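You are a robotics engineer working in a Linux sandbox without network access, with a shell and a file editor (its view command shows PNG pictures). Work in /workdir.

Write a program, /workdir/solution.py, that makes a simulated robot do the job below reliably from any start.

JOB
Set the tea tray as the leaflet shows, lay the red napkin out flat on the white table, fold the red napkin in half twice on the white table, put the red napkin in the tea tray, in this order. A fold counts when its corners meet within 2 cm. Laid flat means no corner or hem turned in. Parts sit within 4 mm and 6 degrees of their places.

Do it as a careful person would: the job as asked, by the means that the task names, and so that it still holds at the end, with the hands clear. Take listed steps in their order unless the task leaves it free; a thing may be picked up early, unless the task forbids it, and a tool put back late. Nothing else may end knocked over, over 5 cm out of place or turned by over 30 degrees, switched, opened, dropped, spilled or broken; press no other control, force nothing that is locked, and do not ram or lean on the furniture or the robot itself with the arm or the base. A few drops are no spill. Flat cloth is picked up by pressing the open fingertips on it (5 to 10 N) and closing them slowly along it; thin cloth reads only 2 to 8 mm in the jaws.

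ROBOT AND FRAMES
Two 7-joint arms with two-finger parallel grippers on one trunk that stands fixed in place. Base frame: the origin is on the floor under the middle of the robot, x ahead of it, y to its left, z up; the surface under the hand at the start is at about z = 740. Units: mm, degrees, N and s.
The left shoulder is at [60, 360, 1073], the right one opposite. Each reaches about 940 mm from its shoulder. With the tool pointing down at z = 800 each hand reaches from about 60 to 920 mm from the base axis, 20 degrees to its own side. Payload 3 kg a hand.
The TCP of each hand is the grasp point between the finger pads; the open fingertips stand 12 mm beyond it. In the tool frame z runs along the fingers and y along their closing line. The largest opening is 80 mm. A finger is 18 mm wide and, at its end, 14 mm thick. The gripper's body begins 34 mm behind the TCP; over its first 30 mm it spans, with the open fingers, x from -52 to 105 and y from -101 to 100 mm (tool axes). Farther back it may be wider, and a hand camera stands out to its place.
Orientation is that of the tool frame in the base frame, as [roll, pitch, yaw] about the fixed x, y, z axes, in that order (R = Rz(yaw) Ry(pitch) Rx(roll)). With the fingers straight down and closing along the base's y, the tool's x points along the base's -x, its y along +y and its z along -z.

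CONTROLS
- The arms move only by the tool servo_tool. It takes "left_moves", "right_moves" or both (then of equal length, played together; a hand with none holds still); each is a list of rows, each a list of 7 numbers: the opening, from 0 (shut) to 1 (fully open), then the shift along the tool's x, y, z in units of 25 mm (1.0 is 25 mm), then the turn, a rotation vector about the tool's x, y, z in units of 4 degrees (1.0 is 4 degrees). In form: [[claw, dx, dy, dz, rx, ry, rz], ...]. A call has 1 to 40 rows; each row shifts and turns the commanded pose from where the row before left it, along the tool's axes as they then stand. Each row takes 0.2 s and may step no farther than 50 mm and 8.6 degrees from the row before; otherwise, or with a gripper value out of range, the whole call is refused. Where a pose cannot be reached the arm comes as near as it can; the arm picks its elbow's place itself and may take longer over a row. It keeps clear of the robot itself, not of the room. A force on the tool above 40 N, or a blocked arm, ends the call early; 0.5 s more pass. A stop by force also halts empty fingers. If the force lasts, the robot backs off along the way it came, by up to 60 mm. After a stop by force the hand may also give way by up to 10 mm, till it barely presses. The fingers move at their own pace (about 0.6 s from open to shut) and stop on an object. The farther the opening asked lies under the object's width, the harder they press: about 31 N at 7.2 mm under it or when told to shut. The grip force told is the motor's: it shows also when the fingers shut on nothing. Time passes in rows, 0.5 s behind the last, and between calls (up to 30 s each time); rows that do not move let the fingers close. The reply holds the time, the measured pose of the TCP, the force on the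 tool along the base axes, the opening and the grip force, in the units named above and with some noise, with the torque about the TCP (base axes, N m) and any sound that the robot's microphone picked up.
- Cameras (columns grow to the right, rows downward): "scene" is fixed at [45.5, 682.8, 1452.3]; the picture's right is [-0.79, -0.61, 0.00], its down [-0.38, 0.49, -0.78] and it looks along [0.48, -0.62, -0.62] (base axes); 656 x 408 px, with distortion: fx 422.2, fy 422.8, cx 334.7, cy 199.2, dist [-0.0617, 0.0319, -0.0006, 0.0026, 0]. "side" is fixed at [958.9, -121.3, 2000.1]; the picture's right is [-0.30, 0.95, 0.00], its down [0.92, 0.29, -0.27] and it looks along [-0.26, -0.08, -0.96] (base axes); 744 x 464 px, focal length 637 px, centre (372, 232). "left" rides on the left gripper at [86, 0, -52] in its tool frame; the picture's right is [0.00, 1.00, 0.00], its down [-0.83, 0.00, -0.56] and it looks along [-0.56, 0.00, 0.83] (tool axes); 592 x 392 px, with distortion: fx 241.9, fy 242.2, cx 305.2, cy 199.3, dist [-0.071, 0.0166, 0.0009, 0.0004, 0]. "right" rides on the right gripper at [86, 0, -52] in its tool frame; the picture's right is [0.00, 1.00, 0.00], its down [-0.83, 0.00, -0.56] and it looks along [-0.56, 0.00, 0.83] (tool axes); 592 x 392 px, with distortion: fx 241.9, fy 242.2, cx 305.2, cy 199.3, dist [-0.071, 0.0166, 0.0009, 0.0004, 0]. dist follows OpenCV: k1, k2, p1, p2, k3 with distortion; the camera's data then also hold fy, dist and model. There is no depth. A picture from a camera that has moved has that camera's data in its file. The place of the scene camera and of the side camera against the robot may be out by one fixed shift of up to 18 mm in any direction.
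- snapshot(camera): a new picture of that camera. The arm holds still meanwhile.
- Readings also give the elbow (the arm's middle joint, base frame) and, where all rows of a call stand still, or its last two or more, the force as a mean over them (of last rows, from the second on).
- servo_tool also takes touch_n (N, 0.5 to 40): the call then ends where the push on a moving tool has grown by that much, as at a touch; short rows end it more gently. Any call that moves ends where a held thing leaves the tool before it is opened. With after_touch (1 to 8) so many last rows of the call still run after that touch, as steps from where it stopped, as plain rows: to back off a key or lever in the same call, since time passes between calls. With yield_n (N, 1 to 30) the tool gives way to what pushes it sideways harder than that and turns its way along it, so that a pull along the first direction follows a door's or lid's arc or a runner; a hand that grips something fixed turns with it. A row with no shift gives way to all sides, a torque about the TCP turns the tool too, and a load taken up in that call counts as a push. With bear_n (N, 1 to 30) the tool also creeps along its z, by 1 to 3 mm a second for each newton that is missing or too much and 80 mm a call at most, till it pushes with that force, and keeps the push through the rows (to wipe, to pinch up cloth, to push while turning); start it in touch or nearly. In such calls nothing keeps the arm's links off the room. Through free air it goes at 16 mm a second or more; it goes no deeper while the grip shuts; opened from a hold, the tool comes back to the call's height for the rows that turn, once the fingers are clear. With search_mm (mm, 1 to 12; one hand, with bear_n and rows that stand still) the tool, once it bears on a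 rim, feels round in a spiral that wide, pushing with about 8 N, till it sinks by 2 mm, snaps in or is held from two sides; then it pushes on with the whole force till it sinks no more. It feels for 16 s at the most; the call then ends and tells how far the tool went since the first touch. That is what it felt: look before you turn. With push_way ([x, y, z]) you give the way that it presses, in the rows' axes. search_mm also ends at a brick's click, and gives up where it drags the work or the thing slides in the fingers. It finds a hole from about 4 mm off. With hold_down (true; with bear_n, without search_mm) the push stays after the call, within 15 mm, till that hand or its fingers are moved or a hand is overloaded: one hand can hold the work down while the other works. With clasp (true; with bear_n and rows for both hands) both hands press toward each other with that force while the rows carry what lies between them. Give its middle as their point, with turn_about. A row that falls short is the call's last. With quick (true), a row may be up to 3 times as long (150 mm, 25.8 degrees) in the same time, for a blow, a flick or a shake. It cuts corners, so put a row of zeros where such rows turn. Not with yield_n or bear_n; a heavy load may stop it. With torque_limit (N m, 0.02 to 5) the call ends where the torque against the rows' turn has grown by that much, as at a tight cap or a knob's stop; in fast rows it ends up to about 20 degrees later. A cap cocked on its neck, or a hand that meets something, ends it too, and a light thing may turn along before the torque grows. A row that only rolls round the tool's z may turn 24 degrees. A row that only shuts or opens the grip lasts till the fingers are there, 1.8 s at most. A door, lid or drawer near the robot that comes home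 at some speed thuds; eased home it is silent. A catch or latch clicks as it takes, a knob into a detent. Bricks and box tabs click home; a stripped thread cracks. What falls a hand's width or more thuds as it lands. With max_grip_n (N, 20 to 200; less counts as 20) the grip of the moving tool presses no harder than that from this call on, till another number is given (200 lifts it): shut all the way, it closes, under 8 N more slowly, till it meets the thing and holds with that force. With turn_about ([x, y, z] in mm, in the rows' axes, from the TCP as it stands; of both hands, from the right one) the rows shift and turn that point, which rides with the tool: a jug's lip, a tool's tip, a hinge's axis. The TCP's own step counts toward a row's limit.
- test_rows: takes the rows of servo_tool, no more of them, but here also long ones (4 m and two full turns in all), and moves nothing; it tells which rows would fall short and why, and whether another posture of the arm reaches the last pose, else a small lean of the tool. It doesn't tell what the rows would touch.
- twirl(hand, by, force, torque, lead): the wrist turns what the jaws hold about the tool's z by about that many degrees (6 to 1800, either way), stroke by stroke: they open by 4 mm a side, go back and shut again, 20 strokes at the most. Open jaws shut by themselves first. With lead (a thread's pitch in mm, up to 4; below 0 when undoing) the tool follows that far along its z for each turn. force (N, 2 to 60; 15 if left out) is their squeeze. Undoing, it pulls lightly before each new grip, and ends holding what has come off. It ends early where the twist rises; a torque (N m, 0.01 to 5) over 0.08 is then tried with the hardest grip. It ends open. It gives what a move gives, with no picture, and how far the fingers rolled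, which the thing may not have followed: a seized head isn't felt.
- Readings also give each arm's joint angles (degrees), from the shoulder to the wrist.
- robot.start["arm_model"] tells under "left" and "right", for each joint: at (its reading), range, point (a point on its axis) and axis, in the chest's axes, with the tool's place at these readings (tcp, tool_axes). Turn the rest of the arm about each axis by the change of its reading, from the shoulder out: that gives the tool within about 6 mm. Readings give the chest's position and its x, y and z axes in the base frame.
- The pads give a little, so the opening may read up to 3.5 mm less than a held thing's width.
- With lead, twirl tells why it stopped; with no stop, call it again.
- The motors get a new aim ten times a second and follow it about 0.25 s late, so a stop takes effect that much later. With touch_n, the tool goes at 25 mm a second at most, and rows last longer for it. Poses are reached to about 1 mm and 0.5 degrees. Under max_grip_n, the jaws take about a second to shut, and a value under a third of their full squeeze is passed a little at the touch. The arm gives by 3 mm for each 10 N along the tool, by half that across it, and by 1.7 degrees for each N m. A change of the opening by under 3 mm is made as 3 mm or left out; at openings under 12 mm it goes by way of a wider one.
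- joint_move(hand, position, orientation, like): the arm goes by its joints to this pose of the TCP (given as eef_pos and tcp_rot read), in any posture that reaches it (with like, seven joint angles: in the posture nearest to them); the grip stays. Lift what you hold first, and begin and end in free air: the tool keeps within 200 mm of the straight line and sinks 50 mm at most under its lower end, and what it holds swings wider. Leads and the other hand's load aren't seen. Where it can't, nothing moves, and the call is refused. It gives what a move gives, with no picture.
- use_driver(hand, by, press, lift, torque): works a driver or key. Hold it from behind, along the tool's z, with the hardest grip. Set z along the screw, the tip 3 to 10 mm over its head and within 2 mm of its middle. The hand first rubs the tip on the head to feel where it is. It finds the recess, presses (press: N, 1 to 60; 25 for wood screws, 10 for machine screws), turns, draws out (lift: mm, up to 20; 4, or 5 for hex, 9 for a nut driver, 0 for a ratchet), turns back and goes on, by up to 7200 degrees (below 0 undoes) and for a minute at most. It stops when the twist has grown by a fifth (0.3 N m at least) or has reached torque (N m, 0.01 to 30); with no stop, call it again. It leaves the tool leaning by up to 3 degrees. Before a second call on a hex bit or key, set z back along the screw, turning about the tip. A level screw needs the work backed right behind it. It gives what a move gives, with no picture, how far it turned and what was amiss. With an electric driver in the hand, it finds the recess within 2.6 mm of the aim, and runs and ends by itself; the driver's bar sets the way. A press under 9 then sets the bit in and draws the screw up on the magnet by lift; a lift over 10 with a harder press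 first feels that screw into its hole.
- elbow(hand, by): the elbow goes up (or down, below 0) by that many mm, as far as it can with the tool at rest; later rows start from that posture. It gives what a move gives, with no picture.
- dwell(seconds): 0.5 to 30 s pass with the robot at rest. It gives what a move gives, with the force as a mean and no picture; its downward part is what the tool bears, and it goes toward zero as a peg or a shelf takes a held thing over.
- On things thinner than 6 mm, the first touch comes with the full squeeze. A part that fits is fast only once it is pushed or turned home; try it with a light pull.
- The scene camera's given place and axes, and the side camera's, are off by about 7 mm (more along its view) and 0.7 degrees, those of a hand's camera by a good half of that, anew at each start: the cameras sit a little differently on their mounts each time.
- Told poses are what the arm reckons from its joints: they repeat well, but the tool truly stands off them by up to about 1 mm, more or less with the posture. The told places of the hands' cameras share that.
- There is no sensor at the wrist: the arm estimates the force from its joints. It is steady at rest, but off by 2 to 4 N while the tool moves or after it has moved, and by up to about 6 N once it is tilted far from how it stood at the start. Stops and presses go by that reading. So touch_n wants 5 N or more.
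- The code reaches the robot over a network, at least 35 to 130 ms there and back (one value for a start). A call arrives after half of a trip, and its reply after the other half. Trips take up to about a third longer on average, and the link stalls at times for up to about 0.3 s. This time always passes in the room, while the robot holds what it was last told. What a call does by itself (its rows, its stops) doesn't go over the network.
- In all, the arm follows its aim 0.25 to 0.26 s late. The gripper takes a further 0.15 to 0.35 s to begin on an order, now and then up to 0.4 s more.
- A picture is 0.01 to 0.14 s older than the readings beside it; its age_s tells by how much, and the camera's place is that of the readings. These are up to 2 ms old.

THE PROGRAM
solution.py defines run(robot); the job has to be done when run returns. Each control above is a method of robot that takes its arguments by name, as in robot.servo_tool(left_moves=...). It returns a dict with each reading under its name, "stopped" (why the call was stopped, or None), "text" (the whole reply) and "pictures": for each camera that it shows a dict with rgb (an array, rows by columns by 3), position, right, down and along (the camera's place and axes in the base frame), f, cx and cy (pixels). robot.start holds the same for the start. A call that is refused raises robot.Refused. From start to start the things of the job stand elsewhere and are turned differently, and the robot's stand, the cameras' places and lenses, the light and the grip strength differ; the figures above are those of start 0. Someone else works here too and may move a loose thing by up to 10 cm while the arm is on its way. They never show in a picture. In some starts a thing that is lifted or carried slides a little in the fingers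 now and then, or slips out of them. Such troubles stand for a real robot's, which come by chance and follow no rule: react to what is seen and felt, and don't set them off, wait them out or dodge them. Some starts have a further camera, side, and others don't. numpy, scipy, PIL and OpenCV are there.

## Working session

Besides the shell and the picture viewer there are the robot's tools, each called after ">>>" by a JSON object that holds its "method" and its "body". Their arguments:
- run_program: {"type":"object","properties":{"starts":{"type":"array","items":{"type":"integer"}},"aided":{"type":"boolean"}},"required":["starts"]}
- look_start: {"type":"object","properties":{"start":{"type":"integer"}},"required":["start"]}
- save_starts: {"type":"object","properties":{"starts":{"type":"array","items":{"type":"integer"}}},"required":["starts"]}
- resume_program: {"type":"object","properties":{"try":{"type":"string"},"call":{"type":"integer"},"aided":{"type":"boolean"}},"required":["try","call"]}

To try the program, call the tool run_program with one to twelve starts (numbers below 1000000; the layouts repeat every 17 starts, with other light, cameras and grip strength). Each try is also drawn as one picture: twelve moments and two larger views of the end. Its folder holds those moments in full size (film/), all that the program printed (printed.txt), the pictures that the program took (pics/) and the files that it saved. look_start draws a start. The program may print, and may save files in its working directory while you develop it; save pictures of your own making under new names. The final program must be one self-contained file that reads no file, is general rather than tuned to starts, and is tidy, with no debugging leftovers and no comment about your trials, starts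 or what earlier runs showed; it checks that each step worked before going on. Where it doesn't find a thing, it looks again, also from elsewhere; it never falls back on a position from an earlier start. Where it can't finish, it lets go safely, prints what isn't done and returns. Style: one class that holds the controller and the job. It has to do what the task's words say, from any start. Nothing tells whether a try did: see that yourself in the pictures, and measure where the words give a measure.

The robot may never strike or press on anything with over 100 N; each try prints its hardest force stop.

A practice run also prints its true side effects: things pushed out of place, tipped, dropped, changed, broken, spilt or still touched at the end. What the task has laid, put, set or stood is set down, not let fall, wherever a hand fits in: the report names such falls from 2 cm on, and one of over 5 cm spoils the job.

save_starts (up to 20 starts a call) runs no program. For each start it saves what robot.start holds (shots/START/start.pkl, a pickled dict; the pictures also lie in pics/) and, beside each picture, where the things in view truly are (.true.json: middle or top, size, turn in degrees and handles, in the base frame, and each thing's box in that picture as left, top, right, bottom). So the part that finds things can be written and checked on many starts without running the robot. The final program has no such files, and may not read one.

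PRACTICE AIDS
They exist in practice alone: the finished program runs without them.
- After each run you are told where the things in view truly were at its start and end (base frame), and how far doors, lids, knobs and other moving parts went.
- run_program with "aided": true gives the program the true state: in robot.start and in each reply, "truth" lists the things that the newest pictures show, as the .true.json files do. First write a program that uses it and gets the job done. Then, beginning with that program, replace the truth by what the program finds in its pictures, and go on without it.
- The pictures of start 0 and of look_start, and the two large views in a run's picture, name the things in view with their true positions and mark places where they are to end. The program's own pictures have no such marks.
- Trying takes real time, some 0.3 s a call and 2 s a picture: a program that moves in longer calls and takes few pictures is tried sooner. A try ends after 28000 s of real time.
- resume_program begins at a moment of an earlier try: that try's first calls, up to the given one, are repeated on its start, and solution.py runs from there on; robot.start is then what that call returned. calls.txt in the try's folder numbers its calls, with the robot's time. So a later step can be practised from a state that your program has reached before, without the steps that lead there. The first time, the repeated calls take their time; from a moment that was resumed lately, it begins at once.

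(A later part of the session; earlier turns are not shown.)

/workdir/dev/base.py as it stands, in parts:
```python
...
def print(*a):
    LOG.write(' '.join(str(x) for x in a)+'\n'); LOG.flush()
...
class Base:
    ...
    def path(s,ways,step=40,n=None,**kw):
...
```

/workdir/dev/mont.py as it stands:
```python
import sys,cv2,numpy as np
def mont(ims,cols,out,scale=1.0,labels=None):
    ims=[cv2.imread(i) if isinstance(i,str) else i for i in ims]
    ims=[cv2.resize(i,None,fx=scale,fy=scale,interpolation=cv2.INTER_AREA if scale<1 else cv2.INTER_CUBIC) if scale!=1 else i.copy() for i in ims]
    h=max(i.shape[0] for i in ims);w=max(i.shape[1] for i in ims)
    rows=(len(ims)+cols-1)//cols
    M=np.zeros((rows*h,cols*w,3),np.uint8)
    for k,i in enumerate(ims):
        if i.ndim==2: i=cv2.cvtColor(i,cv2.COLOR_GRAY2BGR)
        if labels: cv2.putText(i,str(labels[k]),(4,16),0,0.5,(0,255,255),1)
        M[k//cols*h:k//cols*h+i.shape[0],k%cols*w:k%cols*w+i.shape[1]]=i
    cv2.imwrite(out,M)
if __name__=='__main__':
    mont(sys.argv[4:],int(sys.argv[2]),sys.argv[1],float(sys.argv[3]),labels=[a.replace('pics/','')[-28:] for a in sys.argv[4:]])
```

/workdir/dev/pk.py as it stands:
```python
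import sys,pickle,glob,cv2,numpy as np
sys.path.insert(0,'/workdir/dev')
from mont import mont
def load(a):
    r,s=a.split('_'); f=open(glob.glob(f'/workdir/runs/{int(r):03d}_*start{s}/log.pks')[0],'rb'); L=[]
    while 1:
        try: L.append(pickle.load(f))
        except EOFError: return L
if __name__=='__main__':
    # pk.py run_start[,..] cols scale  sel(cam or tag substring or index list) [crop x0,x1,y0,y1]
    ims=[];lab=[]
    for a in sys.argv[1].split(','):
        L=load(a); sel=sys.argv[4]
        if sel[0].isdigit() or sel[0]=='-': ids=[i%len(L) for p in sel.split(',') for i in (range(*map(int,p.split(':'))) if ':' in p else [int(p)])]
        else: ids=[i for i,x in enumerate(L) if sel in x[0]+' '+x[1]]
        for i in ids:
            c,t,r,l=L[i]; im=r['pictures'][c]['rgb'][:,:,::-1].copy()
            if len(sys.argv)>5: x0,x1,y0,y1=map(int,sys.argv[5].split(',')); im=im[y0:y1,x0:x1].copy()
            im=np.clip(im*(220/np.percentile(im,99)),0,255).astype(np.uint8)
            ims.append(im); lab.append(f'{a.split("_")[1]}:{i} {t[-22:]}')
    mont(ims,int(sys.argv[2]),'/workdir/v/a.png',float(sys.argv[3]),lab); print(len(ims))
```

>>> {"method": "run_program", "body": {"starts": [34,35,36,37,38,39,40,41,42,43,44,45], "aided": true}}

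```text
start 34: the program crashed; ended at 294 s after 150 calls; force stops 0; side effects: none; picture: runs/062_start34/film.png
truly, at the start (base frame, mm): tea glass middle [531.0, 29.0, 784.0], turned -82.0 degrees; tea infuser middle [610.0, -426.0, 776.0], turned -148.0 degrees; sugar pot middle [525.0, -298.0, 768.0], turned -134.0 degrees; sugar pot lid middle [522.0, -54.0, 756.0], turned 75.0 degrees; milk jug middle [496.0, -150.0, 774.0], turned 91.0 degrees; red napkin middle [694.0, 279.0, 744.0], its own corners [[735.0, 251.0, 741.0], [798.0, 460.0, 741.0], [663.0, 246.0, 741.0], [583.0, 105.0, 741.0]], 70% lying open; white table top [775.0, -67.0, 740.0], turned 90.0 degrees; tea tray top [725.0, -112.0, 747.0], turned -90.0 degrees; tea tray middle [725.0, -160.0, 750.0], turned -90.0 degrees
truly, at the end (base frame, mm): tea glass middle [811.0, -289.0, 791.0], turned -82.0 degrees; tea infuser middle [811.0, -289.0, 811.0], turned -149.0 degrees; sugar pot middle [724.0, -289.0, 775.0], turned -133.0 degrees; sugar pot lid middle [724.0, -289.0, 811.0], turned 165.0 degrees; milk jug middle [638.0, -289.0, 781.0], turned 96.0 degrees; red napkin middle [654.0, 250.0, 741.0], its own corners [[804.0, 87.0, 741.0], [816.0, 395.0, 741.0], [507.0, 408.0, 749.0], [496.0, 101.0, 741.0]], 97% lying open; white table top [775.0, -67.0, 740.0], turned 90.0 degrees; tea tray top [725.0, -112.0, 747.0], turned -90.0 degrees; tea tray middle [725.0, -160.0, 750.0], turned -90.0 degrees; leaflet middle [995.0, -210.0, 873.0], turned -91.0 degrees
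truly, parts that move: pizza box right lid wing turns from 90 (shut) to 0 (open) degrees: 0 at the start, 0 to 0 on the way, 0 at the end; pizza box right back ear turns from 90 (shut) to 0 (open) degrees: 0 at the start, 0 to 0 on the way, 0 at the end; pizza box lid flap turns from 90 (shut) to 0 (open) degrees: 0 at the start, 0 to 0 on the way, 0 at the end; pizza box lid turns from 90 (shut) to 0 (open) degrees: 0 at the start, 0 to 0 on the way, 0 at the end; pizza box left lid wing turns from 90 (shut) to 0 (open) degrees: 0 at the start, 0 to 0 on the way, 0 at the end
Traceback (most recent call last):
  File "solution.py", line 1068, in run
    f(); s.note(tag)
    ~^^
  File "solution.py", line 939, in fold_once
    self.first_fold(self.napkin)
    ~~~~~~~~~~~~~~~^^^^^^^^^^^^^
  File "solution.py", line 777, in first_fold
    [self.see_napkin("left", napkin["centre"], yaw)["corners"] for yaw in (90, -90)], axis=0)
     ~~~~~~~~~~~~~~~^^^^^^^^^^^^^^^^^^^^^^^^^^^^^^^
TypeError: Dev.see_napkin() takes 3 positional arguments but 4 were given

start 35: the program crashed; ended at 271 s after 138 calls; force stops 0; side effects: none; picture: runs/062_start35/film.png
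truly, at the start (base frame, mm): tea glass middle [505.0, -33.0, 784.0], turned 56.0 degrees; tea infuser middle [534.0, -444.0, 776.0], turned 124.0 degrees; sugar pot middle [532.0, -573.0, 768.0], turned -118.0 degrees; sugar pot lid middle [513.0, -275.0, 756.0], turned -137.0 degrees; milk jug middle [499.0, -177.0, 774.0], turned 156.0 degrees; red napkin middle [755.0, 161.0, 744.0], its own corners [[794.0, 128.0, 741.0], [869.0, 336.0, 741.0], [722.0, 130.0, 741.0], [634.0, -7.0, 741.0]], 71% lying open; white table top [775.0, -167.0, 740.0], turned 90.0 degrees; tea tray top [725.0, -212.0, 747.0], turned -90.0 degrees; tea tray middle [725.0, -260.0, 750.0], turned -90.0 degrees
truly, at the end (base frame, mm): tea glass middle [813.0, -388.0, 791.0], turned 55.0 degrees; tea infuser middle [812.0, -389.0, 811.0], turned 123.0 degrees; sugar pot middle [724.0, -389.0, 775.0], turned -117.0 degrees; sugar pot lid middle [725.0, -390.0, 811.0], turned 148.0 degrees; milk jug middle [639.0, -389.0, 781.0], turned 156.0 degrees; red napkin middle [657.0, 153.0, 741.0], its own corners [[812.0, -4.0, 741.0], [812.0, 304.0, 741.0], [503.0, 305.0, 741.0], [506.0, -3.0, 741.0]], 96% lying open; white table top [775.0, -167.0, 740.0], turned 90.0 degrees; tea tray top [725.0, -212.0, 747.0], turned -90.0 degrees; pizza box lid flap middle [658.0, 490.0, 741.0], turned to 0.0 degrees (shut 90.0, open 0.0); pizza box left lid wing middle [775.0, 609.0, 741.0], turned to 0.0 degrees (shut 90.0, open 0.0); pizza box lid middle [658.0, 613.0, 741.0], turned to 0.0 degrees (shut 90.0, open 0.0); pizza box right lid wing middle [540.0, 609.0, 741.0], turned to 0.0 degrees (shut 90.0, open 0.0)
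truly, parts that move: pizza box right lid wing turns from 90 (shut) to 0 (open) degrees: 0 at the start, 0 to 0 on the way, 0 at the end; pizza box right back ear turns from 90 (shut) to 0 (open) degrees: 0 at the start, 0 to 0 on the way, 0 at the end; pizza box right side turns from 90 (shut) to 0 (open) degrees: 0 at the start, 0 to 0 on the way, 0 at the end; pizza box lid turns from 90 (shut) to 0 (open) degrees: 0 at the start, 0 to 0 on the way, 0 at the end; pizza box back wall turns from 90 (shut) to 0 (open) degrees: -0 at the start, -0 to -0 on the way, -0 at the end; pizza box lid flap turns from 90 (shut) to 0 (open) degrees: 0 at the start, 0 to 0 on the way, 0 at the end; pizza box left lid wing turns from 90 (shut) to 0 (open) degrees: 0 at the start, 0 to 0 on the way, 0 at the end
Traceback (most recent call last):
  File "solution.py", line 1068, in run
    f(); s.note(tag)
    ~^^
  File "solution.py", line 939, in fold_once
    self.first_fold(self.napkin)
    ~~~~~~~~~~~~~~~^^^^^^^^^^^^^
  File "solution.py", line 777, in first_fold
    [self.see_napkin("left", napkin["centre"], yaw)["corners"] for yaw in (90, -90)], axis=0)
     ~~~~~~~~~~~~~~~^^^^^^^^^^^^^^^^^^^^^^^^^^^^^^^
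TypeError: Dev.see_napkin() takes 3 positional arguments but 4 were given

start 36: the program crashed; ended at 268 s after 138 calls; force stops 0; side effects: none; picture: runs/062_start36/film.png
truly, at the start (base frame, mm): tea glass middle [459.0, -109.0, 784.0], turned 72.0 degrees; tea infuser middle [479.0, -539.0, 776.0], turned -97.0 degrees; sugar pot middle [464.0, -427.0, 768.0], turned -91.0 degrees; sugar pot lid middle [456.0, -192.0, 756.0], turned 86.0 degrees; milk jug middle [457.0, -340.0, 774.0], turned -67.0 degrees; red napkin middle [684.0, 133.0, 744.0], its own corners [[712.0, 90.0, 741.0], [844.0, 268.0, 741.0], [643.0, 113.0, 741.0], [520.0, 7.0, 741.0]], 71% lying open; white table top [725.0, -217.0, 740.0], turned 90.0 degrees; tea tray top [675.0, -262.0, 747.0], turned -90.0 degrees; tea tray middle [675.0, -310.0, 750.0], turned -90.0 degrees
truly, at the end (base frame, mm): tea glass middle [762.0, -440.0, 791.0], turned 72.0 degrees; tea infuser middle [762.0, -439.0, 811.0], turned -97.0 degrees; sugar pot middle [675.0, -439.0, 775.0], turned -136.0 degrees; sugar pot lid middle [674.0, -439.0, 811.0], turned 86.0 degrees; milk jug middle [588.0, -439.0, 781.0], turned -67.0 degrees; red napkin middle [608.0, 98.0, 741.0], its own corners [[759.0, -69.0, 741.0], [772.0, 240.0, 741.0], [460.0, 259.0, 741.0], [451.0, -53.0, 741.0]], 98% lying open; white table top [725.0, -217.0, 740.0], turned 90.0 degrees; tea tray top [675.0, -262.0, 747.0], turned -90.0 degrees; tea tray middle [675.0, -310.0, 750.0], turned -90.0 degrees; leaflet middle [931.0, -338.0, 873.0], turned -90.0 degrees
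truly, parts that move: pizza box right back ear turns from 90 (shut) to 0 (open) degrees: 0 at the start, 0 to 0 on the way, 0 at the end; pizza box right lid wing turns from 90 (shut) to 0 (open) degrees: 0 at the start, 0 to 0 on the way, 0 at the end; pizza box right side turns from 90 (shut) to 0 (open) degrees: 0 at the start, 0 to 0 on the way, 0 at the end; pizza box back wall turns from 90 (shut) to 0 (open) degrees: -0 at the start, -0 to -0 on the way, -0 at the end; pizza box lid turns from 90 (shut) to 0 (open) degrees: 0 at the start, 0 to 0 on the way, 0 at the end; pizza box lid flap turns from 90 (shut) to 0 (open) degrees: 0 at the start, 0 to 0 on the way, 0 at the end; pizza box left lid wing turns from 90 (shut) to 0 (open) degrees: 0 at the start, 0 to 0 on the way, 0 at the end
Traceback (most recent call last):
  File "solution.py", line 1068, in run
    f(); s.note(tag)
    ~^^
  File "solution.py", line 939, in fold_once
    self.first_fold(self.napkin)
    ~~~~~~~~~~~~~~~^^^^^^^^^^^^^
  File "solution.py", line 777, in first_fold
    [self.see_napkin("left", napkin["centre"], yaw)["corners"] for yaw in (90, -90)], axis=0)
     ~~~~~~~~~~~~~~~^^^^^^^^^^^^^^^^^^^^^^^^^^^^^^^
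TypeError: Dev.see_napkin() takes 3 positional arguments but 4 were given

start 37: the program crashed; ended at 262 s after 136 calls; force stops 0; side effects: none; picture: runs/062_start37/film.png
truly, at the start (base frame, mm): tea glass middle [481.0, -27.0, 784.0], turned -146.0 degrees; tea infuser middle [570.0, -508.0, 776.0], turned 27.0 degrees; sugar pot middle [539.0, -332.0, 768.0], turned 103.0 degrees; sugar pot lid middle [539.0, -120.0, 756.0], turned -78.0 degrees; milk jug middle [511.0, -244.0, 774.0], turned 112.0 degrees; red napkin middle [669.0, 195.0, 744.0], its own corners [[701.0, 156.0, 741.0], [819.0, 341.0, 741.0], [630.0, 172.0, 741.0], [514.0, 59.0, 741.0]], 71% lying open; white table top [775.0, -167.0, 740.0], turned 90.0 degrees; tea tray top [725.0, -212.0, 747.0], turned -90.0 degrees; tea tray middle [725.0, -260.0, 750.0], turned -90.0 degrees; pizza box lid flap middle [658.0, 490.0, 741.0], turned to 0.0 degrees (shut 90.0, open 0.0)
truly, at the end (base frame, mm): tea glass middle [813.0, -390.0, 791.0], turned -146.0 degrees; tea infuser middle [812.0, -389.0, 811.0], turned 30.0 degrees; sugar pot middle [725.0, -389.0, 775.0], turned 43.0 degrees; sugar pot lid middle [725.0, -389.0, 811.0], turned -18.0 degrees; milk jug middle [639.0, -389.0, 781.0], turned 112.0 degrees; red napkin middle [662.0, 149.0, 741.0], its own corners [[809.0, -15.0, 741.0], [823.0, 294.0, 741.0], [509.0, 309.0, 741.0], [510.0, -6.0, 741.0]], 99% lying open; white table top [775.0, -167.0, 740.0], turned 90.0 degrees; tea tray top [725.0, -212.0, 747.0], turned -90.0 degrees; pizza box lid flap middle [658.0, 490.0, 741.0], turned to 0.0 degrees (shut 90.0, open 0.0); pizza box left lid wing middle [775.0, 609.0, 741.0], turned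 to 0.0 degrees (shut 90.0, open 0.0); pizza box lid middle [658.0, 613.0, 741.0], turned to 0.0 degrees (shut 90.0, open 0.0); pizza box right lid wing middle [540.0, 609.0, 741.0], turned to 0.0 degrees (shut 90.0, open 0.0)
truly, parts that move: pizza box lid flap turns from 90 (shut) to 0 (open) degrees: 0 at the start, 0 to 0 on the way, 0 at the end; pizza box right lid wing turns from 90 (shut) to 0 (open) degrees: 0 at the start, 0 to 0 on the way, 0 at the end; pizza box lid turns from 90 (shut) to 0 (open) degrees: 0 at the start, 0 to 0 on the way, 0 at the end; pizza box back wall turns from 90 (shut) to 0 (open) degrees: -0 at the start, -0 to -0 on the way, -0 at the end; pizza box left lid wing turns from 90 (shut) to 0 (open) degrees: 0 at the start, 0 to 0 on the way, 0 at the end
Traceback (most recent call last):
  File "solution.py", line 1068, in run
    f(); s.note(tag)
    ~^^
  File "solution.py", line 939, in fold_once
    self.first_fold(self.napkin)
    ~~~~~~~~~~~~~~~^^^^^^^^^^^^^
  File "solution.py", line 777, in first_fold
    [self.see_napkin("left", napkin["centre"], yaw)["corners"] for yaw in (90, -90)], axis=0)
     ~~~~~~~~~~~~~~~^^^^^^^^^^^^^^^^^^^^^^^^^^^^^^^
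TypeError: Dev.see_napkin() takes 3 positional arguments but 4 were given

start 38: the program crashed; ended at 297 s after 150 calls; force stops 1, the hardest at 40 N; side effects: none; picture: runs/062_start38/film.png
truly, at the start (base frame, mm): tea glass middle [372.0, -89.0, 784.0], turned 69.0 degrees; tea infuser middle [379.0, -534.0, 776.0], turned -179.0 degrees; sugar pot middle [490.0, -608.0, 768.0], turned -135.0 degrees; sugar pot lid middle [388.0, -200.0, 756.0], turned 163.0 degrees; milk jug middle [329.0, -315.0, 774.0], turned 27.0 degrees; red napkin middle [588.0, 85.0, 744.0], its own corners [[623.0, 48.0, 741.0], [724.0, 243.0, 741.0], [551.0, 58.0, 741.0], [447.0, -65.0, 741.0]], 70% lying open; white table top [625.0, -217.0, 740.0], turned 90.0 degrees; tea tray top [575.0, -262.0, 747.0], turned -90.0 degrees; tea tray middle [575.0, -310.0, 750.0], turned -90.0 degrees; leaflet middle [846.0, -321.0, 873.0], turned -89.0 degrees
truly, at the end (base frame, mm): tea glass middle [661.0, -438.0, 791.0], turned 70.0 degrees; tea infuser middle [662.0, -438.0, 811.0], turned -178.0 degrees; sugar pot middle [574.0, -438.0, 775.0], turned -135.0 degrees; sugar pot lid middle [573.0, -438.0, 811.0], turned -122.0 degrees; milk jug middle [490.0, -440.0, 782.0], turned 27.0 degrees; red napkin middle [511.0, 94.0, 741.0], its own corners [[659.0, -75.0, 741.0], [676.0, 235.0, 741.0], [368.0, 256.0, 742.0], [350.0, -52.0, 741.0]], 96% lying open; white table top [625.0, -217.0, 740.0], turned 90.0 degrees; tea tray top [575.0, -262.0, 747.0], turned -90.0 degrees; tea tray middle [575.0, -310.0, 750.0], turned -90.0 degrees; leaflet middle [846.0, -321.0, 873.0], turned -89.0 degrees
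truly, parts that move: pizza box right lid wing turns from 90 (shut) to 0 (open) degrees: 0 at the start, 0 to 0 on the way, 0 at the end; pizza box back wall turns from 90 (shut) to 0 (open) degrees: -0 at the start, -0 to -0 on the way, -0 at the end; pizza box lid turns from 90 (shut) to 0 (open) degrees: 0 at the start, 0 to 0 on the way, 0 at the end; pizza box lid flap turns from 90 (shut) to 0 (open) degrees: 0 at the start, 0 to 0 on the way, 0 at the end; pizza box left lid wing turns from 90 (shut) to 0 (open) degrees: 0 at the start, 0 to 0 on the way, 0 at the end
Traceback (most recent call last):
  File "solution.py", line 1068, in run
    f(); s.note(tag)
    ~^^
  File "solution.py", line 939, in fold_once
    self.first_fold(self.napkin)
    ~~~~~~~~~~~~~~~^^^^^^^^^^^^^
  File "solution.py", line 777, in first_fold
    [self.see_napkin("left", napkin["centre"], yaw)["corners"] for yaw in (90, -90)], axis=0)
     ~~~~~~~~~~~~~~~^^^^^^^^^^^^^^^^^^^^^^^^^^^^^^^
TypeError: Dev.see_napkin() takes 3 positional arguments but 4 were given

start 39: the program crashed; ended at 301 s after 158 calls; force stops 0; side effects: none; picture: runs/062_start39/film.png
truly, at the start (base frame, mm): tea glass middle [466.0, -47.0, 784.0], turned -137.0 degrees; tea infuser middle [492.0, -502.0, 776.0], turned -153.0 degrees; sugar pot middle [471.0, -365.0, 768.0], turned -169.0 degrees; sugar pot lid middle [452.0, -154.0, 756.0], turned -41.0 degrees; milk jug middle [461.0, -252.0, 774.0], turned 153.0 degrees; red napkin middle [624.0, 192.0, 744.0], its own corners [[663.0, 162.0, 741.0], [733.0, 370.0, 741.0], [591.0, 160.0, 741.0], [507.0, 21.0, 741.0]], 71% lying open; white table top [725.0, -167.0, 740.0], turned 90.0 degrees; tea tray top [675.0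, -212.0, 747.0], turned -90.0 degrees; tea tray middle [675.0, -260.0, 750.0], turned -90.0 degrees
truly, at the end (base frame, mm): tea glass middle [760.0, -389.0, 791.0], turned -137.0 degrees; tea infuser middle [761.0, -389.0, 811.0], turned -152.0 degrees; sugar pot middle [675.0, -389.0, 775.0], turned 147.0 degrees; sugar pot lid middle [674.0, -389.0, 811.0], turned -44.0 degrees; milk jug middle [588.0, -390.0, 781.0], turned 154.0 degrees; red napkin middle [607.0, 155.0, 741.0], its own corners [[759.0, -9.0, 741.0], [766.0, 301.0, 741.0], [459.0, 313.0, 741.0], [451.0, 4.0, 741.0]], 98% lying open; white table top [725.0, -167.0, 740.0], turned 90.0 degrees; tea tray top [675.0, -212.0, 747.0], turned -90.0 degrees; tea tray middle [675.0, -260.0, 750.0], turned -90.0 degrees; leaflet middle [948.0, -350.0, 873.0], turned -90.0 degrees
truly, parts that move: pizza box right lid wing turns from 90 (shut) to 0 (open) degrees: 0 at the start, 0 to 0 on the way, 0 at the end; pizza box lid turns from 90 (shut) to 0 (open) degrees: 0 at the start, 0 to 0 on the way, 0 at the end; pizza box lid flap turns from 90 (shut) to 0 (open) degrees: 0 at the start, 0 to 0 on the way, 0 at the end; pizza box right back ear turns from 90 (shut) to 0 (open) degrees: 0 at the start, 0 to 0 on the way, 0 at the end; pizza box right side turns from 90 (shut) to 0 (open) degrees: 0 at the start, 0 to 0 on the way, 0 at the end; pizza box left lid wing turns from 90 (shut) to 0 (open) degrees: 0 at the start, 0 to 0 on the way, 0 at the end
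Traceback (most recent call last):
  File "solution.py", line 1068, in run
    f(); s.note(tag)
    ~^^
  File "solution.py", line 939, in fold_once
    self.first_fold(self.napkin)
    ~~~~~~~~~~~~~~~^^^^^^^^^^^^^
  File "solution.py", line 777, in first_fold
    [self.see_napkin("left", napkin["centre"], yaw)["corners"] for yaw in (90, -90)], axis=0)
     ~~~~~~~~~~~~~~~^^^^^^^^^^^^^^^^^^^^^^^^^^^^^^^
TypeError: Dev.see_napkin() takes 3 positional arguments but 4 were given

start 40: the program crashed; ended at 273 s after 142 calls; force stops 1, the hardest at 40 N; side effects: none; picture: runs/062_start40/film.png
truly, at the start (base frame, mm): tea glass middle [416.0, 10.0, 784.0], turned 124.0 degrees; tea infuser middle [437.0, -465.0, 776.0], turned 53.0 degrees; sugar pot middle [417.0, -356.0, 768.0], turned 29.0 degrees; sugar pot lid middle [424.0, -104.0, 756.0], turned 105.0 degrees; milk jug middle [437.0, -193.0, 774.0], turned 101.0 degrees; red napkin middle [546.0, 214.0, 744.0], its own corners [[584.0, 180.0, 741.0], [671.0, 381.0, 741.0], [512.0, 185.0, 741.0], [416.0, 53.0, 741.0]], 70% lying open; white table top [675.0, -117.0, 740.0], turned 90.0 degrees; tea tray top [625.0, -162.0, 747.0], turned -90.0 degrees; tea tray middle [625.0, -210.0, 750.0], turned -90.0 degrees; leaflet middle [891.0, -250.0, 873.0], turned -87.0 degrees
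truly, at the end (base frame, mm): tea glass middle [711.0, -339.0, 791.0], turned 123.0 degrees; tea infuser middle [712.0, -340.0, 811.0], turned 60.0 degrees; sugar pot middle [624.0, -339.0, 775.0], turned 28.0 degrees; sugar pot lid middle [624.0, -338.0, 811.0], turned 180.0 degrees; milk jug middle [538.0, -338.0, 781.0], turned 103.0 degrees; red napkin middle [558.0, 203.0, 741.0], its own corners [[711.0, 43.0, 741.0], [713.0, 353.0, 741.0], [405.0, 357.0, 746.0], [404.0, 49.0, 741.0]], 96% lying open; white table top [675.0, -117.0, 740.0], turned 90.0 degrees; tea tray top [625.0, -162.0, 747.0], turned -90.0 degrees; tea tray middle [625.0, -210.0, 750.0], turned -90.0 degrees; leaflet middle [891.0, -250.0, 873.0], turned -87.0 degrees
truly, parts that move: pizza box right lid wing turns from 90 (shut) to 0 (open) degrees: 0 at the start, 0 to 0 on the way, 0 at the end; pizza box lid turns from 90 (shut) to 0 (open) degrees: 0 at the start, 0 to 0 on the way, 0 at the end; pizza box lid flap turns from 90 (shut) to 0 (open) degrees: 0 at the start, 0 to 0 on the way, 0 at the end; pizza box back wall turns from 90 (shut) to 0 (open) degrees: -0 at the start, -0 to -0 on the way, -0 at the end; pizza box left lid wing turns from 90 (shut) to 0 (open) degrees: 0 at the start, 0 to 0 on the way, 0 at the end; pizza box left back ear turns from 90 (shut) to 0 (open) degrees: 0 at the start, 0 to 0 on the way, 0 at the end
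Traceback (most recent call last):
  File "solution.py", line 1068, in run
    f(); s.note(tag)
    ~^^
  File "solution.py", line 939, in fold_once
    self.first_fold(self.napkin)
    ~~~~~~~~~~~~~~~^^^^^^^^^^^^^
  File "solution.py", line 777, in first_fold
    [self.see_napkin("left", napkin["centre"], yaw)["corners"] for yaw in (90, -90)], axis=0)
     ~~~~~~~~~~~~~~~^^^^^^^^^^^^^^^^^^^^^^^^^^^^^^^
TypeError: Dev.see_napkin() takes 3 positional arguments but 4 were given

start 41: the program crashed; ended at 323 s after 164 calls; force stops 0; side effects: none; picture: runs/062_start41/film.png
truly, at the start (base frame, mm): tea glass middle [322.0, 116.0, 784.0], turned -125.0 degrees; tea infuser middle [422.0, -413.0, 776.0], turned 170.0 degrees; sugar pot middle [341.0, -216.0, 768.0], turned 89.0 degrees; sugar pot lid middle [290.0, 19.0, 756.0], turned -133.0 degrees; milk jug middle [325.0, -80.0, 774.0], turned 97.0 degrees; red napkin middle [443.0, 328.0, 744.0], its own corners [[479.0, 292.0, 741.0], [579.0, 486.0, 741.0], [406.0, 302.0, 741.0], [301.0, 178.0, 741.0]], 70% lying open; white table top [575.0, -17.0, 740.0], turned 90.0 degrees; tea tray top [525.0, -62.0, 747.0], turned -90.0 degrees; tea tray middle [525.0, -110.0, 750.0], turned -90.0 degrees; leaflet middle [782.0, -232.0, 873.0], turned -88.0 degrees
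truly, at the end (base frame, mm): tea glass middle [611.0, -239.0, 791.0], turned -126.0 degrees; tea infuser middle [612.0, -238.0, 811.0], turned 173.0 degrees; sugar pot middle [524.0, -239.0, 775.0], turned -1.0 degrees; sugar pot lid middle [525.0, -239.0, 811.0], turned -87.0 degrees; milk jug middle [439.0, -240.0, 782.0], turned 97.0 degrees; red napkin middle [457.0, 302.0, 741.0], its own corners [[604.0, 132.0, 741.0], [622.0, 442.0, 741.0], [311.0, 465.0, 745.0], [297.0, 156.0, 741.0]], 99% lying open; white table top [575.0, -17.0, 740.0], turned 90.0 degrees; tea tray top [525.0, -62.0, 747.0], turned -90.0 degrees; tea tray middle [525.0, -110.0, 750.0], turned -90.0 degrees; leaflet middle [782.0, -232.0, 873.0], turned -88.0 degrees
truly, parts that move: pizza box lid flap turns from 90 (shut) to 0 (open) degrees: 0 at the start, 0 to 0 on the way, 0 at the end; pizza box right lid wing turns from 90 (shut) to 0 (open) degrees: 0 at the start, 0 to 0 on the way, 0 at the end; pizza box lid turns from 90 (shut) to 0 (open) degrees: 0 at the start, 0 to 0 on the way, 0 at the end; pizza box left lid wing turns from 90 (shut) to 0 (open) degrees: 0 at the start, 0 to 0 on the way, 0 at the end; pizza box back wall turns from 90 (shut) to 0 (open) degrees: -0 at the start, -0 to -0 on the way, -0 at the end; pizza box right back ear turns from 90 (shut) to 0 (open) degrees: 0 at the start, 0 to 0 on the way, 0 at the end
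Traceback (most recent call last):
  File "solution.py", line 1068, in run
    f(); s.note(tag)
    ~^^
  File "solution.py", line 939, in fold_once
    self.first_fold(self.napkin)
    ~~~~~~~~~~~~~~~^^^^^^^^^^^^^
  File "solution.py", line 777, in first_fold
    [self.see_napkin("left", napkin["centre"], yaw)["corners"] for yaw in (90, -90)], axis=0)
     ~~~~~~~~~~~~~~~^^^^^^^^^^^^^^^^^^^^^^^^^^^^^^^
TypeError: Dev.see_napkin() takes 3 positional arguments but 4 were given

start 42: the program crashed; ended at 270 s after 138 calls; force stops 1, the hardest at 40 N; side effects: none; picture: runs/062_start42/film.png
truly, at the start (base frame, mm): tea glass middle [434.0, -35.0, 784.0], turned 114.0 degrees; tea infuser middle [467.0, -451.0, 776.0], turned 146.0 degrees; sugar pot middle [435.0, -319.0, 768.0], turned 94.0 degrees; sugar pot lid middle [401.0, -123.0, 756.0], turned 78.0 degrees; milk jug middle [443.0, -208.0, 774.0], turned -90.0 degrees; red napkin middle [637.0, 171.0, 744.0], its own corners [[671.0, 133.0, 741.0], [777.0, 326.0, 741.0], [600.0, 146.0, 741.0], [492.0, 25.0, 741.0]], 70% lying open; white table top [675.0, -117.0, 740.0], turned 90.0 degrees; tea tray top [625.0, -162.0, 747.0], turned -90.0 degrees; tea tray middle [625.0, -210.0, 750.0], turned -90.0 degrees; leaflet middle [892.0, -188.0, 873.0], turned -89.0 degrees
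truly, at the end (base frame, mm): tea glass middle [712.0, -340.0, 791.0], turned 114.0 degrees; tea infuser middle [712.0, -339.0, 811.0], turned 146.0 degrees; sugar pot middle [625.0, -340.0, 775.0], turned 64.0 degrees; sugar pot lid middle [624.0, -339.0, 811.0], turned 124.0 degrees; milk jug middle [539.0, -339.0, 781.0], turned -90.0 degrees; red napkin middle [557.0, 201.0, 741.0], its own corners [[715.0, 42.0, 741.0], [711.0, 353.0, 741.0], [404.0, 353.0, 741.0], [406.0, 45.0, 741.0]], 96% lying open; white table top [675.0, -117.0, 740.0], turned 90.0 degrees; tea tray top [625.0, -162.0, 747.0], turned -90.0 degrees; tea tray middle [625.0, -210.0, 750.0], turned -90.0 degrees; leaflet middle [892.0, -188.0, 873.0], turned -89.0 degrees
truly, parts that move: pizza box right lid wing turns from 90 (shut) to 0 (open) degrees: 0 at the start, 0 to 0 on the way, 0 at the end; pizza box right back ear turns from 90 (shut) to 0 (open) degrees: 0 at the start, 0 to 0 on the way, 0 at the end; pizza box lid turns from 90 (shut) to 0 (open) degrees: 0 at the start, 0 to 0 on the way, 0 at the end; pizza box lid flap turns from 90 (shut) to 0 (open) degrees: 0 at the start, 0 to 0 on the way, 0 at the end; pizza box back wall turns from 90 (shut) to 0 (open) degrees: -0 at the start, -0 to -0 on the way, -0 at the end; pizza box right side turns from 90 (shut) to 0 (open) degrees: 0 at the start, 0 to 0 on the way, 0 at the end; pizza box left lid wing turns from 90 (shut) to 0 (open) degrees: 0 at the start, 0 to 0 on the way, 0 at the end; pizza box left back ear turns from 90 (shut) to 0 (open) degrees: 0 at the start, 0 to 0 on the way, 0 at the end
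Traceback (most recent call last):
  File "solution.py", line 1068, in run
    f(); s.note(tag)
    ~^^
  File "solution.py", line 939, in fold_once
    self.first_fold(self.napkin)
    ~~~~~~~~~~~~~~~^^^^^^^^^^^^^
  File "solution.py", line 777, in first_fold
    [self.see_napkin("left", napkin["centre"], yaw)["corners"] for yaw in (90, -90)], axis=0)
     ~~~~~~~~~~~~~~~^^^^^^^^^^^^^^^^^^^^^^^^^^^^^^^
TypeError: Dev.see_napkin() takes 3 positional arguments but 4 were given

start 43: the program crashed; ended at 299 s after 150 calls; force stops 0; side effects: none; picture: runs/062_start43/film.png
truly, at the start (base frame, mm): tea glass middle [511.0, -114.0, 784.0], turned -93.0 degrees; tea infuser middle [504.0, -400.0, 776.0], turned 177.0 degrees; sugar pot middle [654.0, -578.0, 768.0], turned -51.0 degrees; sugar pot lid middle [539.0, -194.0, 756.0], turned 80.0 degrees; milk jug middle [540.0, -300.0, 774.0], turned 167.0 degrees; red napkin middle [666.0, 147.0, 744.0], its own corners [[705.0, 116.0, 741.0], [780.0, 322.0, 741.0], [633.0, 117.0, 741.0], [545.0, -21.0, 741.0]], 70% lying open; white table top [775.0, -217.0, 740.0], turned 90.0 degrees; tea tray top [725.0, -262.0, 747.0], turned -90.0 degrees; tea tray middle [725.0, -310.0, 750.0], turned -90.0 degrees; pizza box lid flap middle [658.0, 440.0, 741.0], turned to 0.0 degrees (shut 90.0, open 0.0)
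truly, at the end (base frame, mm): tea glass middle [811.0, -440.0, 791.0], turned -93.0 degrees; tea infuser middle [812.0, -441.0, 811.0], turned 177.0 degrees; sugar pot middle [724.0, -439.0, 775.0], turned -51.0 degrees; sugar pot lid middle [723.0, -440.0, 811.0], turned 142.0 degrees; milk jug middle [639.0, -440.0, 781.0], turned 167.0 degrees; red napkin middle [653.0, 105.0, 741.0], its own corners [[800.0, -65.0, 741.0], [818.0, 246.0, 741.0], [509.0, 269.0, 742.0], [494.0, -43.0, 741.0]], 98% lying open; white table top [775.0, -217.0, 740.0], turned 90.0 degrees; tea tray top [725.0, -262.0, 747.0], turned -90.0 degrees; pizza box lid flap middle [658.0, 440.0, 741.0], turned to 0.0 degrees (shut 90.0, open 0.0); pizza box left lid wing middle [775.0, 559.0, 741.0], turned to 0.0 degrees (shut 90.0, open 0.0); pizza box lid middle [658.0, 563.0, 741.0], turned to 0.0 degrees (shut 90.0, open 0.0); pizza box right lid wing middle [540.0, 559.0, 741.0], turned to 0.0 degrees (shut 90.0, open 0.0)
truly, parts that move: pizza box lid flap turns from 90 (shut) to 0 (open) degrees: 0 at the start, 0 to 0 on the way, 0 at the end; pizza box right back ear turns from 90 (shut) to 0 (open) degrees: 0 at the start, 0 to 0 on the way, 0 at the end; pizza box right lid wing turns from 90 (shut) to 0 (open) degrees: 0 at the start, 0 to 0 on the way, 0 at the end; pizza box right side turns from 90 (shut) to 0 (open) degrees: 0 at the start, 0 to 0 on the way, 0 at the end; pizza box back wall turns from 90 (shut) to 0 (open) degrees: -0 at the start, -0 to -0 on the way, -0 at the end; pizza box lid turns from 90 (shut) to 0 (open) degrees: 0 at the start, 0 to 0 on the way, 0 at the end; pizza box left lid wing turns from 90 (shut) to 0 (open) degrees: 0 at the start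, 0 to 0 on the way, 0 at the end
Traceback (most recent call last):
  File "solution.py", line 1068, in run
    f(); s.note(tag)
    ~^^
  File "solution.py", line 939, in fold_once
    self.first_fold(self.napkin)
    ~~~~~~~~~~~~~~~^^^^^^^^^^^^^
  File "solution.py", line 777, in first_fold
    [self.see_napkin("left", napkin["centre"], yaw)["corners"] for yaw in (90, -90)], axis=0)
     ~~~~~~~~~~~~~~~^^^^^^^^^^^^^^^^^^^^^^^^^^^^^^^
TypeError: Dev.see_napkin() takes 3 positional arguments but 4 were given

start 44: the program crashed; ended at 248 s after 126 calls; force stops 0; side effects: none; picture: runs/062_start44/film.png
truly, at the start (base frame, mm): tea glass middle [419.0, 82.0, 784.0], turned -104.0 degrees; tea infuser middle [539.0, -453.0, 776.0], turned 56.0 degrees; sugar pot middle [481.0, -341.0, 768.0], turned 2.0 degrees; sugar pot lid middle [477.0, -37.0, 756.0], turned 53.0 degrees; milk jug middle [488.0, -256.0, 774.0], turned -174.0 degrees; red napkin middle [611.0, 226.0, 744.0], its own corners [[643.0, 189.0, 741.0], [757.0, 375.0, 741.0], [572.0, 202.0, 741.0], [460.0, 85.0, 741.0]], 72% lying open; white table top [725.0, -117.0, 740.0], turned 90.0 degrees; tea tray top [675.0, -162.0, 747.0], turned -90.0 degrees; tea tray middle [675.0, -210.0, 750.0], turned -90.0 degrees
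truly, at the end (base frame, mm): tea glass middle [761.0, -340.0, 791.0], turned -105.0 degrees; tea infuser middle [762.0, -340.0, 811.0], turned 57.0 degrees; sugar pot middle [674.0, -340.0, 775.0], turned -44.0 degrees; sugar pot lid middle [674.0, -340.0, 811.0], turned 54.0 degrees; milk jug middle [589.0, -339.0, 781.0], turned -174.0 degrees; red napkin middle [619.0, 211.0, 741.0], its own corners [[769.0, 46.0, 741.0], [783.0, 353.0, 741.0], [471.0, 374.0, 741.0], [462.0, 60.0, 741.0]], 97% lying open; white table top [725.0, -117.0, 740.0], turned 90.0 degrees; tea tray top [675.0, -162.0, 747.0], turned -90.0 degrees; tea tray middle [675.0, -210.0, 750.0], turned -90.0 degrees; leaflet middle [944.0, -243.0, 873.0], turned -89.0 degrees
truly, parts that move: pizza box right lid wing turns from 90 (shut) to 0 (open) degrees: 0 at the start, 0 to 0 on the way, 0 at the end; pizza box lid turns from 90 (shut) to 0 (open) degrees: 0 at the start, 0 to 0 on the way, 0 at the end; pizza box lid flap turns from 90 (shut) to 0 (open) degrees: 0 at the start, 0 to 0 on the way, 0 at the end; pizza box back wall turns from 90 (shut) to 0 (open) degrees: -0 at the start, -0 to -0 on the way, -0 at the end; pizza box left lid wing turns from 90 (shut) to 0 (open) degrees: 0 at the start, 0 to 0 on the way, 0 at the end
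Traceback (most recent call last):
  File "solution.py", line 1068, in run
    f(); s.note(tag)
    ~^^
  File "solution.py", line 939, in fold_once
    self.first_fold(self.napkin)
    ~~~~~~~~~~~~~~~^^^^^^^^^^^^^
  File "solution.py", line 777, in first_fold
    [self.see_napkin("left", napkin["centre"], yaw)["corners"] for yaw in (90, -90)], axis=0)
     ~~~~~~~~~~~~~~~^^^^^^^^^^^^^^^^^^^^^^^^^^^^^^^
TypeError: Dev.see_napkin() takes 3 positional arguments but 4 were given

start 45: the program ran to its end; ended at 98 s after 58 calls; force stops 0; side effects: none; picture: runs/062_start45/film.png
truly, at the start (base frame, mm): tea glass middle [480.0, 73.0, 784.0], turned 149.0 degrees; tea infuser middle [482.0, -365.0, 776.0], turned 76.0 degrees; sugar pot middle [462.0, -239.0, 768.0], turned 86.0 degrees; sugar pot lid middle [483.0, -22.0, 756.0], turned 60.0 degrees; milk jug middle [468.0, -133.0, 774.0], turned -178.0 degrees; red napkin middle [622.0, 289.0, 744.0], its own corners [[662.0, 258.0, 741.0], [736.0, 464.0, 741.0], [589.0, 257.0, 741.0], [503.0, 120.0, 741.0]], 71% lying open; white table top [725.0, -67.0, 740.0], turned 90.0 degrees; tea tray top [675.0, -112.0, 747.0], turned -90.0 degrees; tea tray middle [675.0, -160.0, 750.0], turned -90.0 degrees
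truly, at the end (base frame, mm): tea glass middle [574.0, 23.0, 784.0], turned 154.0 degrees; tea infuser middle [482.0, -365.0, 776.0], turned 76.0 degrees; sugar pot middle [462.0, -239.0, 768.0], turned 86.0 degrees; sugar pot lid middle [483.0, -22.0, 756.0], turned 60.0 degrees; milk jug middle [468.0, -133.0, 774.0], turned -178.0 degrees; red napkin middle [622.0, 289.0, 744.0], its own corners [[662.0, 258.0, 741.0], [736.0, 464.0, 741.0], [589.0, 257.0, 741.0], [503.0, 120.0, 741.0]], 71% lying open; white table top [725.0, -67.0, 740.0], turned 90.0 degrees; tea tray top [699.0, -144.0, 747.0], turned -90.0 degrees; tea tray middle [699.0, -192.0, 750.0], turned -90.0 degrees; pizza box right lid wing middle [490.0, 709.0, 741.0], turned to 0.0 degrees (shut 90.0, open 0.0); pizza box right back ear middle [481.0, 840.0, 741.0], turned to 0.0 degrees (shut 90.0, open 0.0); pizza box lid flap middle [608.0, 590.0, 741.0], turned to 0.0 degrees (shut 90.0, open 0.0); pizza box lid middle [608.0, 713.0, 741.0], turned to 0.0 degrees (shut 90.0, open 0.0); leaflet middle [937.0, -174.0, 873.0], turned -88.0 degrees; pizza box back wall middle [608.0, 840.0, 741.0], turned to -0.0 degrees (shut 90.0, open 0.0)
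truly, parts that move: pizza box right lid wing turns from 90 (shut) to 0 (open) degrees: 0 at the start, 0 to 0 on the way, 0 at the end; pizza box right back ear turns from 90 (shut) to 0 (open) degrees: 0 at the start, 0 to 0 on the way, 0 at the end; pizza box lid flap turns from 90 (shut) to 0 (open) degrees: 0 at the start, 0 to 0 on the way, 0 at the end; pizza box lid turns from 90 (shut) to 0 (open) degrees: 0 at the start, 0 to 0 on the way, 0 at the end; pizza box back wall turns from 90 (shut) to 0 (open) degrees: -0 at the start, -0 to -0 on the way, -0 at the end
```

```bash
cd /workdir; for s in 38 40 42; do grep -h -B2 -A2 "STOP" runs/062_start$s/log.txt | grep -v "lower/" | grep -B2 -A1 "STOP" | cut -c1-260; echo; done; sed -n '14,200p' runs/062_start45/log.txt | cut -c1-175 | head -42; tail -1 runs/062_start45/log.txt
```

```text
  #141 [274] pat/lay_flat left n=10 [356.0, -40.2, 792.3] [180.0, 0.2, -179.8] F [-0.1, -1.3, -2.0] open 0.0 
  #142 [277] pat/lay_flat left n=11 [375.1, 248.7, 793.1] [179.9, 0.3, 179.9] F [-2.5, 0.4, 0.2] open 0.0 
  #143 [278] pat/lay_flat left n=10 [374.7, 247.8, 753.8] [179.9, 0.2, 179.9] F [-1.3, 0.3, 0.9] open 0.0 STOP stopped in row 6 (left hand): the force on the tool passed its limit at 40 N (the readings are from after the 
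  #144 [281] pat/lay_flat left n=12 [660.5, 227.3, 792.8] [179.8, 0.2, 179.9] F [-0.9, -0.5, -1.7] open 0.0 

  #136 [258] pat/lay_flat left n=10 [410.6, 61.4, 791.9] [-179.6, -0.2, -179.6] F [0.4, 0.3, 1.1] open 0.0 
  #137 [261] pat/lay_flat left n=11 [413.4, 352.8, 794.1] [-180.0, 0.2, 179.8] F [1.1, 0.8, 0.8] open 0.0 
  #138 [262] pat/lay_flat left n=10 [412.4, 353.7, 753.5] [-180.0, 0.2, 179.8] F [1.2, -0.2, 3.4] open 0.0 STOP stopped in row 6 (left hand): the force on the tool passed its limit at 40 N (the readings are from after the 
  #139 [265] pat/lay_flat left n=12 [702.5, 343.7, 792.4] [-180.0, 0.2, 179.8] F [1.3, 0.3, 1.4] open 0.0 

  #132 [255] pat/lay_flat left n=10 [414.5, 57.3, 792.7] [179.9, 0.0, 179.8] F [2.8, 0.2, 0.4] open 0.0 
  #133 [258] pat/lay_flat left n=11 [409.3, 347.0, 792.4] [-179.9, 0.1, -179.9] F [-0.2, 1.3, 1.8] open 0.0 
  #134 [259] pat/lay_flat left n=10 [411.1, 347.7, 753.4] [-179.9, 0.0, -179.9] F [0.8, 2.7, 2.8] open 0.0 STOP stopped in row 6 (left hand): the force on the tool passed its limit at 40 N (the readings are from after the 
  #135 [262] pat/lay_flat left n=12 [699.9, 348.8, 793.8] [-179.9, 0.1, -179.9] F [1.8, -0.9, 1.4] open 0.0 

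  #14 snap right 5 look_from/calibrate/survey/set_tray
  #15 [24] look_from/find_edge right n=11 [675.5, -389.5, 1021.8] [-179.6, -19.9, -180.0] F [-0.8, 0.9, -2.6] open 79.9 
  #16 snap right 6 look_from/find_edge/survey/set_tray
  #17 [30] hover/hover right n=15 [480.8, 73.3, 873.6] [180.0, 0.1, 179.9] F [1.1, -0.3, -2.7] open 79.9 
  #18 snap right 7 hover/hover/set_part/set_tray
P hover tea glass [480.3, 73.2, 740.0] err [0.3, 0.2, 0.0] (0, 0) clear 36
  #19 [32] take/take right n=2 [481.0, 73.2, 847.9] [180.0, 0.1, 179.8] F [0.3, 0.6, -0.8] open 79.9 
  #20 [34] take/take right n=10 [479.5, 73.4, 807.3] [180.0, 0.1, 179.9] F [0.2, 0.9, -0.8] open 79.9 
  #21 [36] take/take right n=2 [479.5, 73.4, 807.4] [180.0, 0.1, -179.9] F [0.3, 1.3, -0.6] open 56.6 
  #22 [38] carry/carry right n=4 [479.7, 73.2, 845.9] [-180.0, -0.3, -179.9] F [1.9, 1.0, -2.8] open 56.2 
  #23 [41] carry/carry right n=25 [604.7, -17.9, 846.4] [-180.0, -0.1, -179.7] F [1.1, 1.2, -0.4] open 2.2 STOP stopped in row 10 (right hand): the held thing left the tool; t
P CARRY FAILED tea glass
  #24 [44] release/set_part right n=10 [604.5, -18.2, 899.8] [-180.0, -0.1, -179.7] F [0.4, -0.3, -0.1] open 79.9 
  #25 [46] hover/hover right n=7 [480.6, 73.5, 873.1] [180.0, -0.1, -179.9] F [0.2, 1.3, -0.1] open 79.9 
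  #26 snap right 8 hover/hover/set_part/set_tray
  #27 [49] hover/hover right n=7 [575.7, 22.8, 873.0] [180.0, -0.1, -179.9] F [-1.1, 0.0, -0.3] open 79.9 
  #28 snap right 9 hover/hover/set_part/set_tray
P SEARCH tea glass
  #29 [52] look_from/search_part right n=11 [543.9, -299.4, 979.9] [179.8, -19.9, 179.9] F [1.4, -0.9, 0.0] open 79.9 
  #30 snap right 10 look_from/search_part/search_part/hover
  #31 [56] look_from/search_part right n=8 [545.1, -39.7, 979.5] [-179.9, -20.0, 179.8] F [1.4, -1.1, -1.4] open 79.9 
  #32 snap right 11 look_from/search_part/search_part/hover
  #33 [59] hover/hover right n=6 [574.2, 23.4, 873.5] [-179.9, -0.3, 180.0] F [0.2, 0.7, -0.9] open 79.9 
  #34 snap right 12 hover/hover/set_part/set_tray
P SEARCH tea glass
  #35 [62] look_from/search_part right n=11 [546.0, -299.8, 979.1] [-179.9, -19.4, -179.8] F [1.1, 0.3, -1.7] open 79.9 
  #36 snap right 13 look_from/search_part/search_part/hover
  #37 [66] look_from/search_part right n=8 [544.8, -39.6, 980.5] [179.7, -20.2, -179.9] F [0.6, -0.3, -1.5] open 79.9 
  #38 snap right 14 look_from/search_part/search_part/hover
  #39 [68] hover/hover right n=6 [574.7, 23.0, 873.1] [-179.8, -0.1, -180.0] F [1.3, -1.5, -2.0] open 79.9 
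  #40 snap right 15 hover/hover/set_part/set_tray
P SEARCH tea glass
  #41 [72] look_from/search_part right n=11 [544.6, -300.1, 979.4] [-179.9, -20.0, 179.8] F [0.9, 1.9, -1.7] open 79.9 
  #42 snap right 16 look_from/search_part/search_part/hover
  #43 [75] look_from/search_part right n=8 [544.8, -39.3, 980.6] [-179.9, -20.0, 179.8] F [0.4, 0.9, -2.2] open 79.9 
  #44 snap right 17 look_from/search_part/search_part/hover
  #45 [78] hover/hover right n=6 [574.4, 23.5, 872.9] [179.7, 0.0, -179.8] F [2.3, 0.8, -1.1] open 79.9 
  #46 snap right 18 hover/hover/set_part/set_tray
P SEARCH tea glass
  #47 [81] look_from/search_part right n=11 [545.7, -300.1, 980.3] [-179.9, -20.0, -179.9] F [0.5, -1.9, -0.1] open 79.9 
  #48 snap right 19 look_from/search_part/search_part/hover
  #49 [85] look_from/search_part right n=8 [544.7, -39.3, 980.3] [-179.9, -19.8, 179.7] F [-0.5, -0.5, -2.9] open 79.9 
S FAILED the tea glass does not show clearly
```

```bash
cd /workdir; python3 dev/pk.py 62_45 3 0.62 4,5,6,7,9,11; python3 - <<'E'
import sys; sys.path.insert(0,'/workdir/dev')
from pk import load
for i,x in enumerate(load('62_45')[:12]):
    print(i,[(t['name'],t['centre']) for t in x[2]['truth'] if t['name'] in('tea tray','tea glass') and 'centre' in t])
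E
```

```text
6
0 [('tea glass', [480.0, 73.0, 784.0]), ('tea tray', [675.0, -160.0, 750.0])]
1 [('tea glass', [480.0, 73.0, 784.0]), ('tea tray', [675.0, -160.0, 750.0])]
2 [('tea glass', [480.0, 73.0, 784.0]), ('tea tray', [675.0, -160.0, 750.0])]
3 [('tea glass', [480.0, 73.0, 784.0]), ('tea tray', [675.0, -160.0, 750.0])]
4 [('tea glass', [480.0, 73.0, 784.0]), ('tea tray', [675.0, -160.0, 750.0])]
5 [('tea glass', [480.0, 73.0, 784.0]), ('tea tray', [675.0, -160.0, 750.0])]
6 [('tea glass', [480.0, 73.0, 784.0]), ('tea tray', [675.0, -160.0, 750.0])]
7 [('tea glass', [480.0, 73.0, 784.0]), ('tea tray', [675.0, -160.0, 750.0])]
8 [('tea glass', [574.0, 23.0, 784.0]), ('tea tray', [699.0, -192.0, 750.0])]
9 [('tea glass', [574.0, 23.0, 784.0]), ('tea tray', [699.0, -192.0, 750.0])]
10 [('tea glass', [574.0, 23.0, 784.0]), ('tea tray', [699.0, -192.0, 750.0])]
11 [('tea glass', [574.0, 23.0, 784.0]), ('tea tray', [699.0, -192.0, 750.0])]
```

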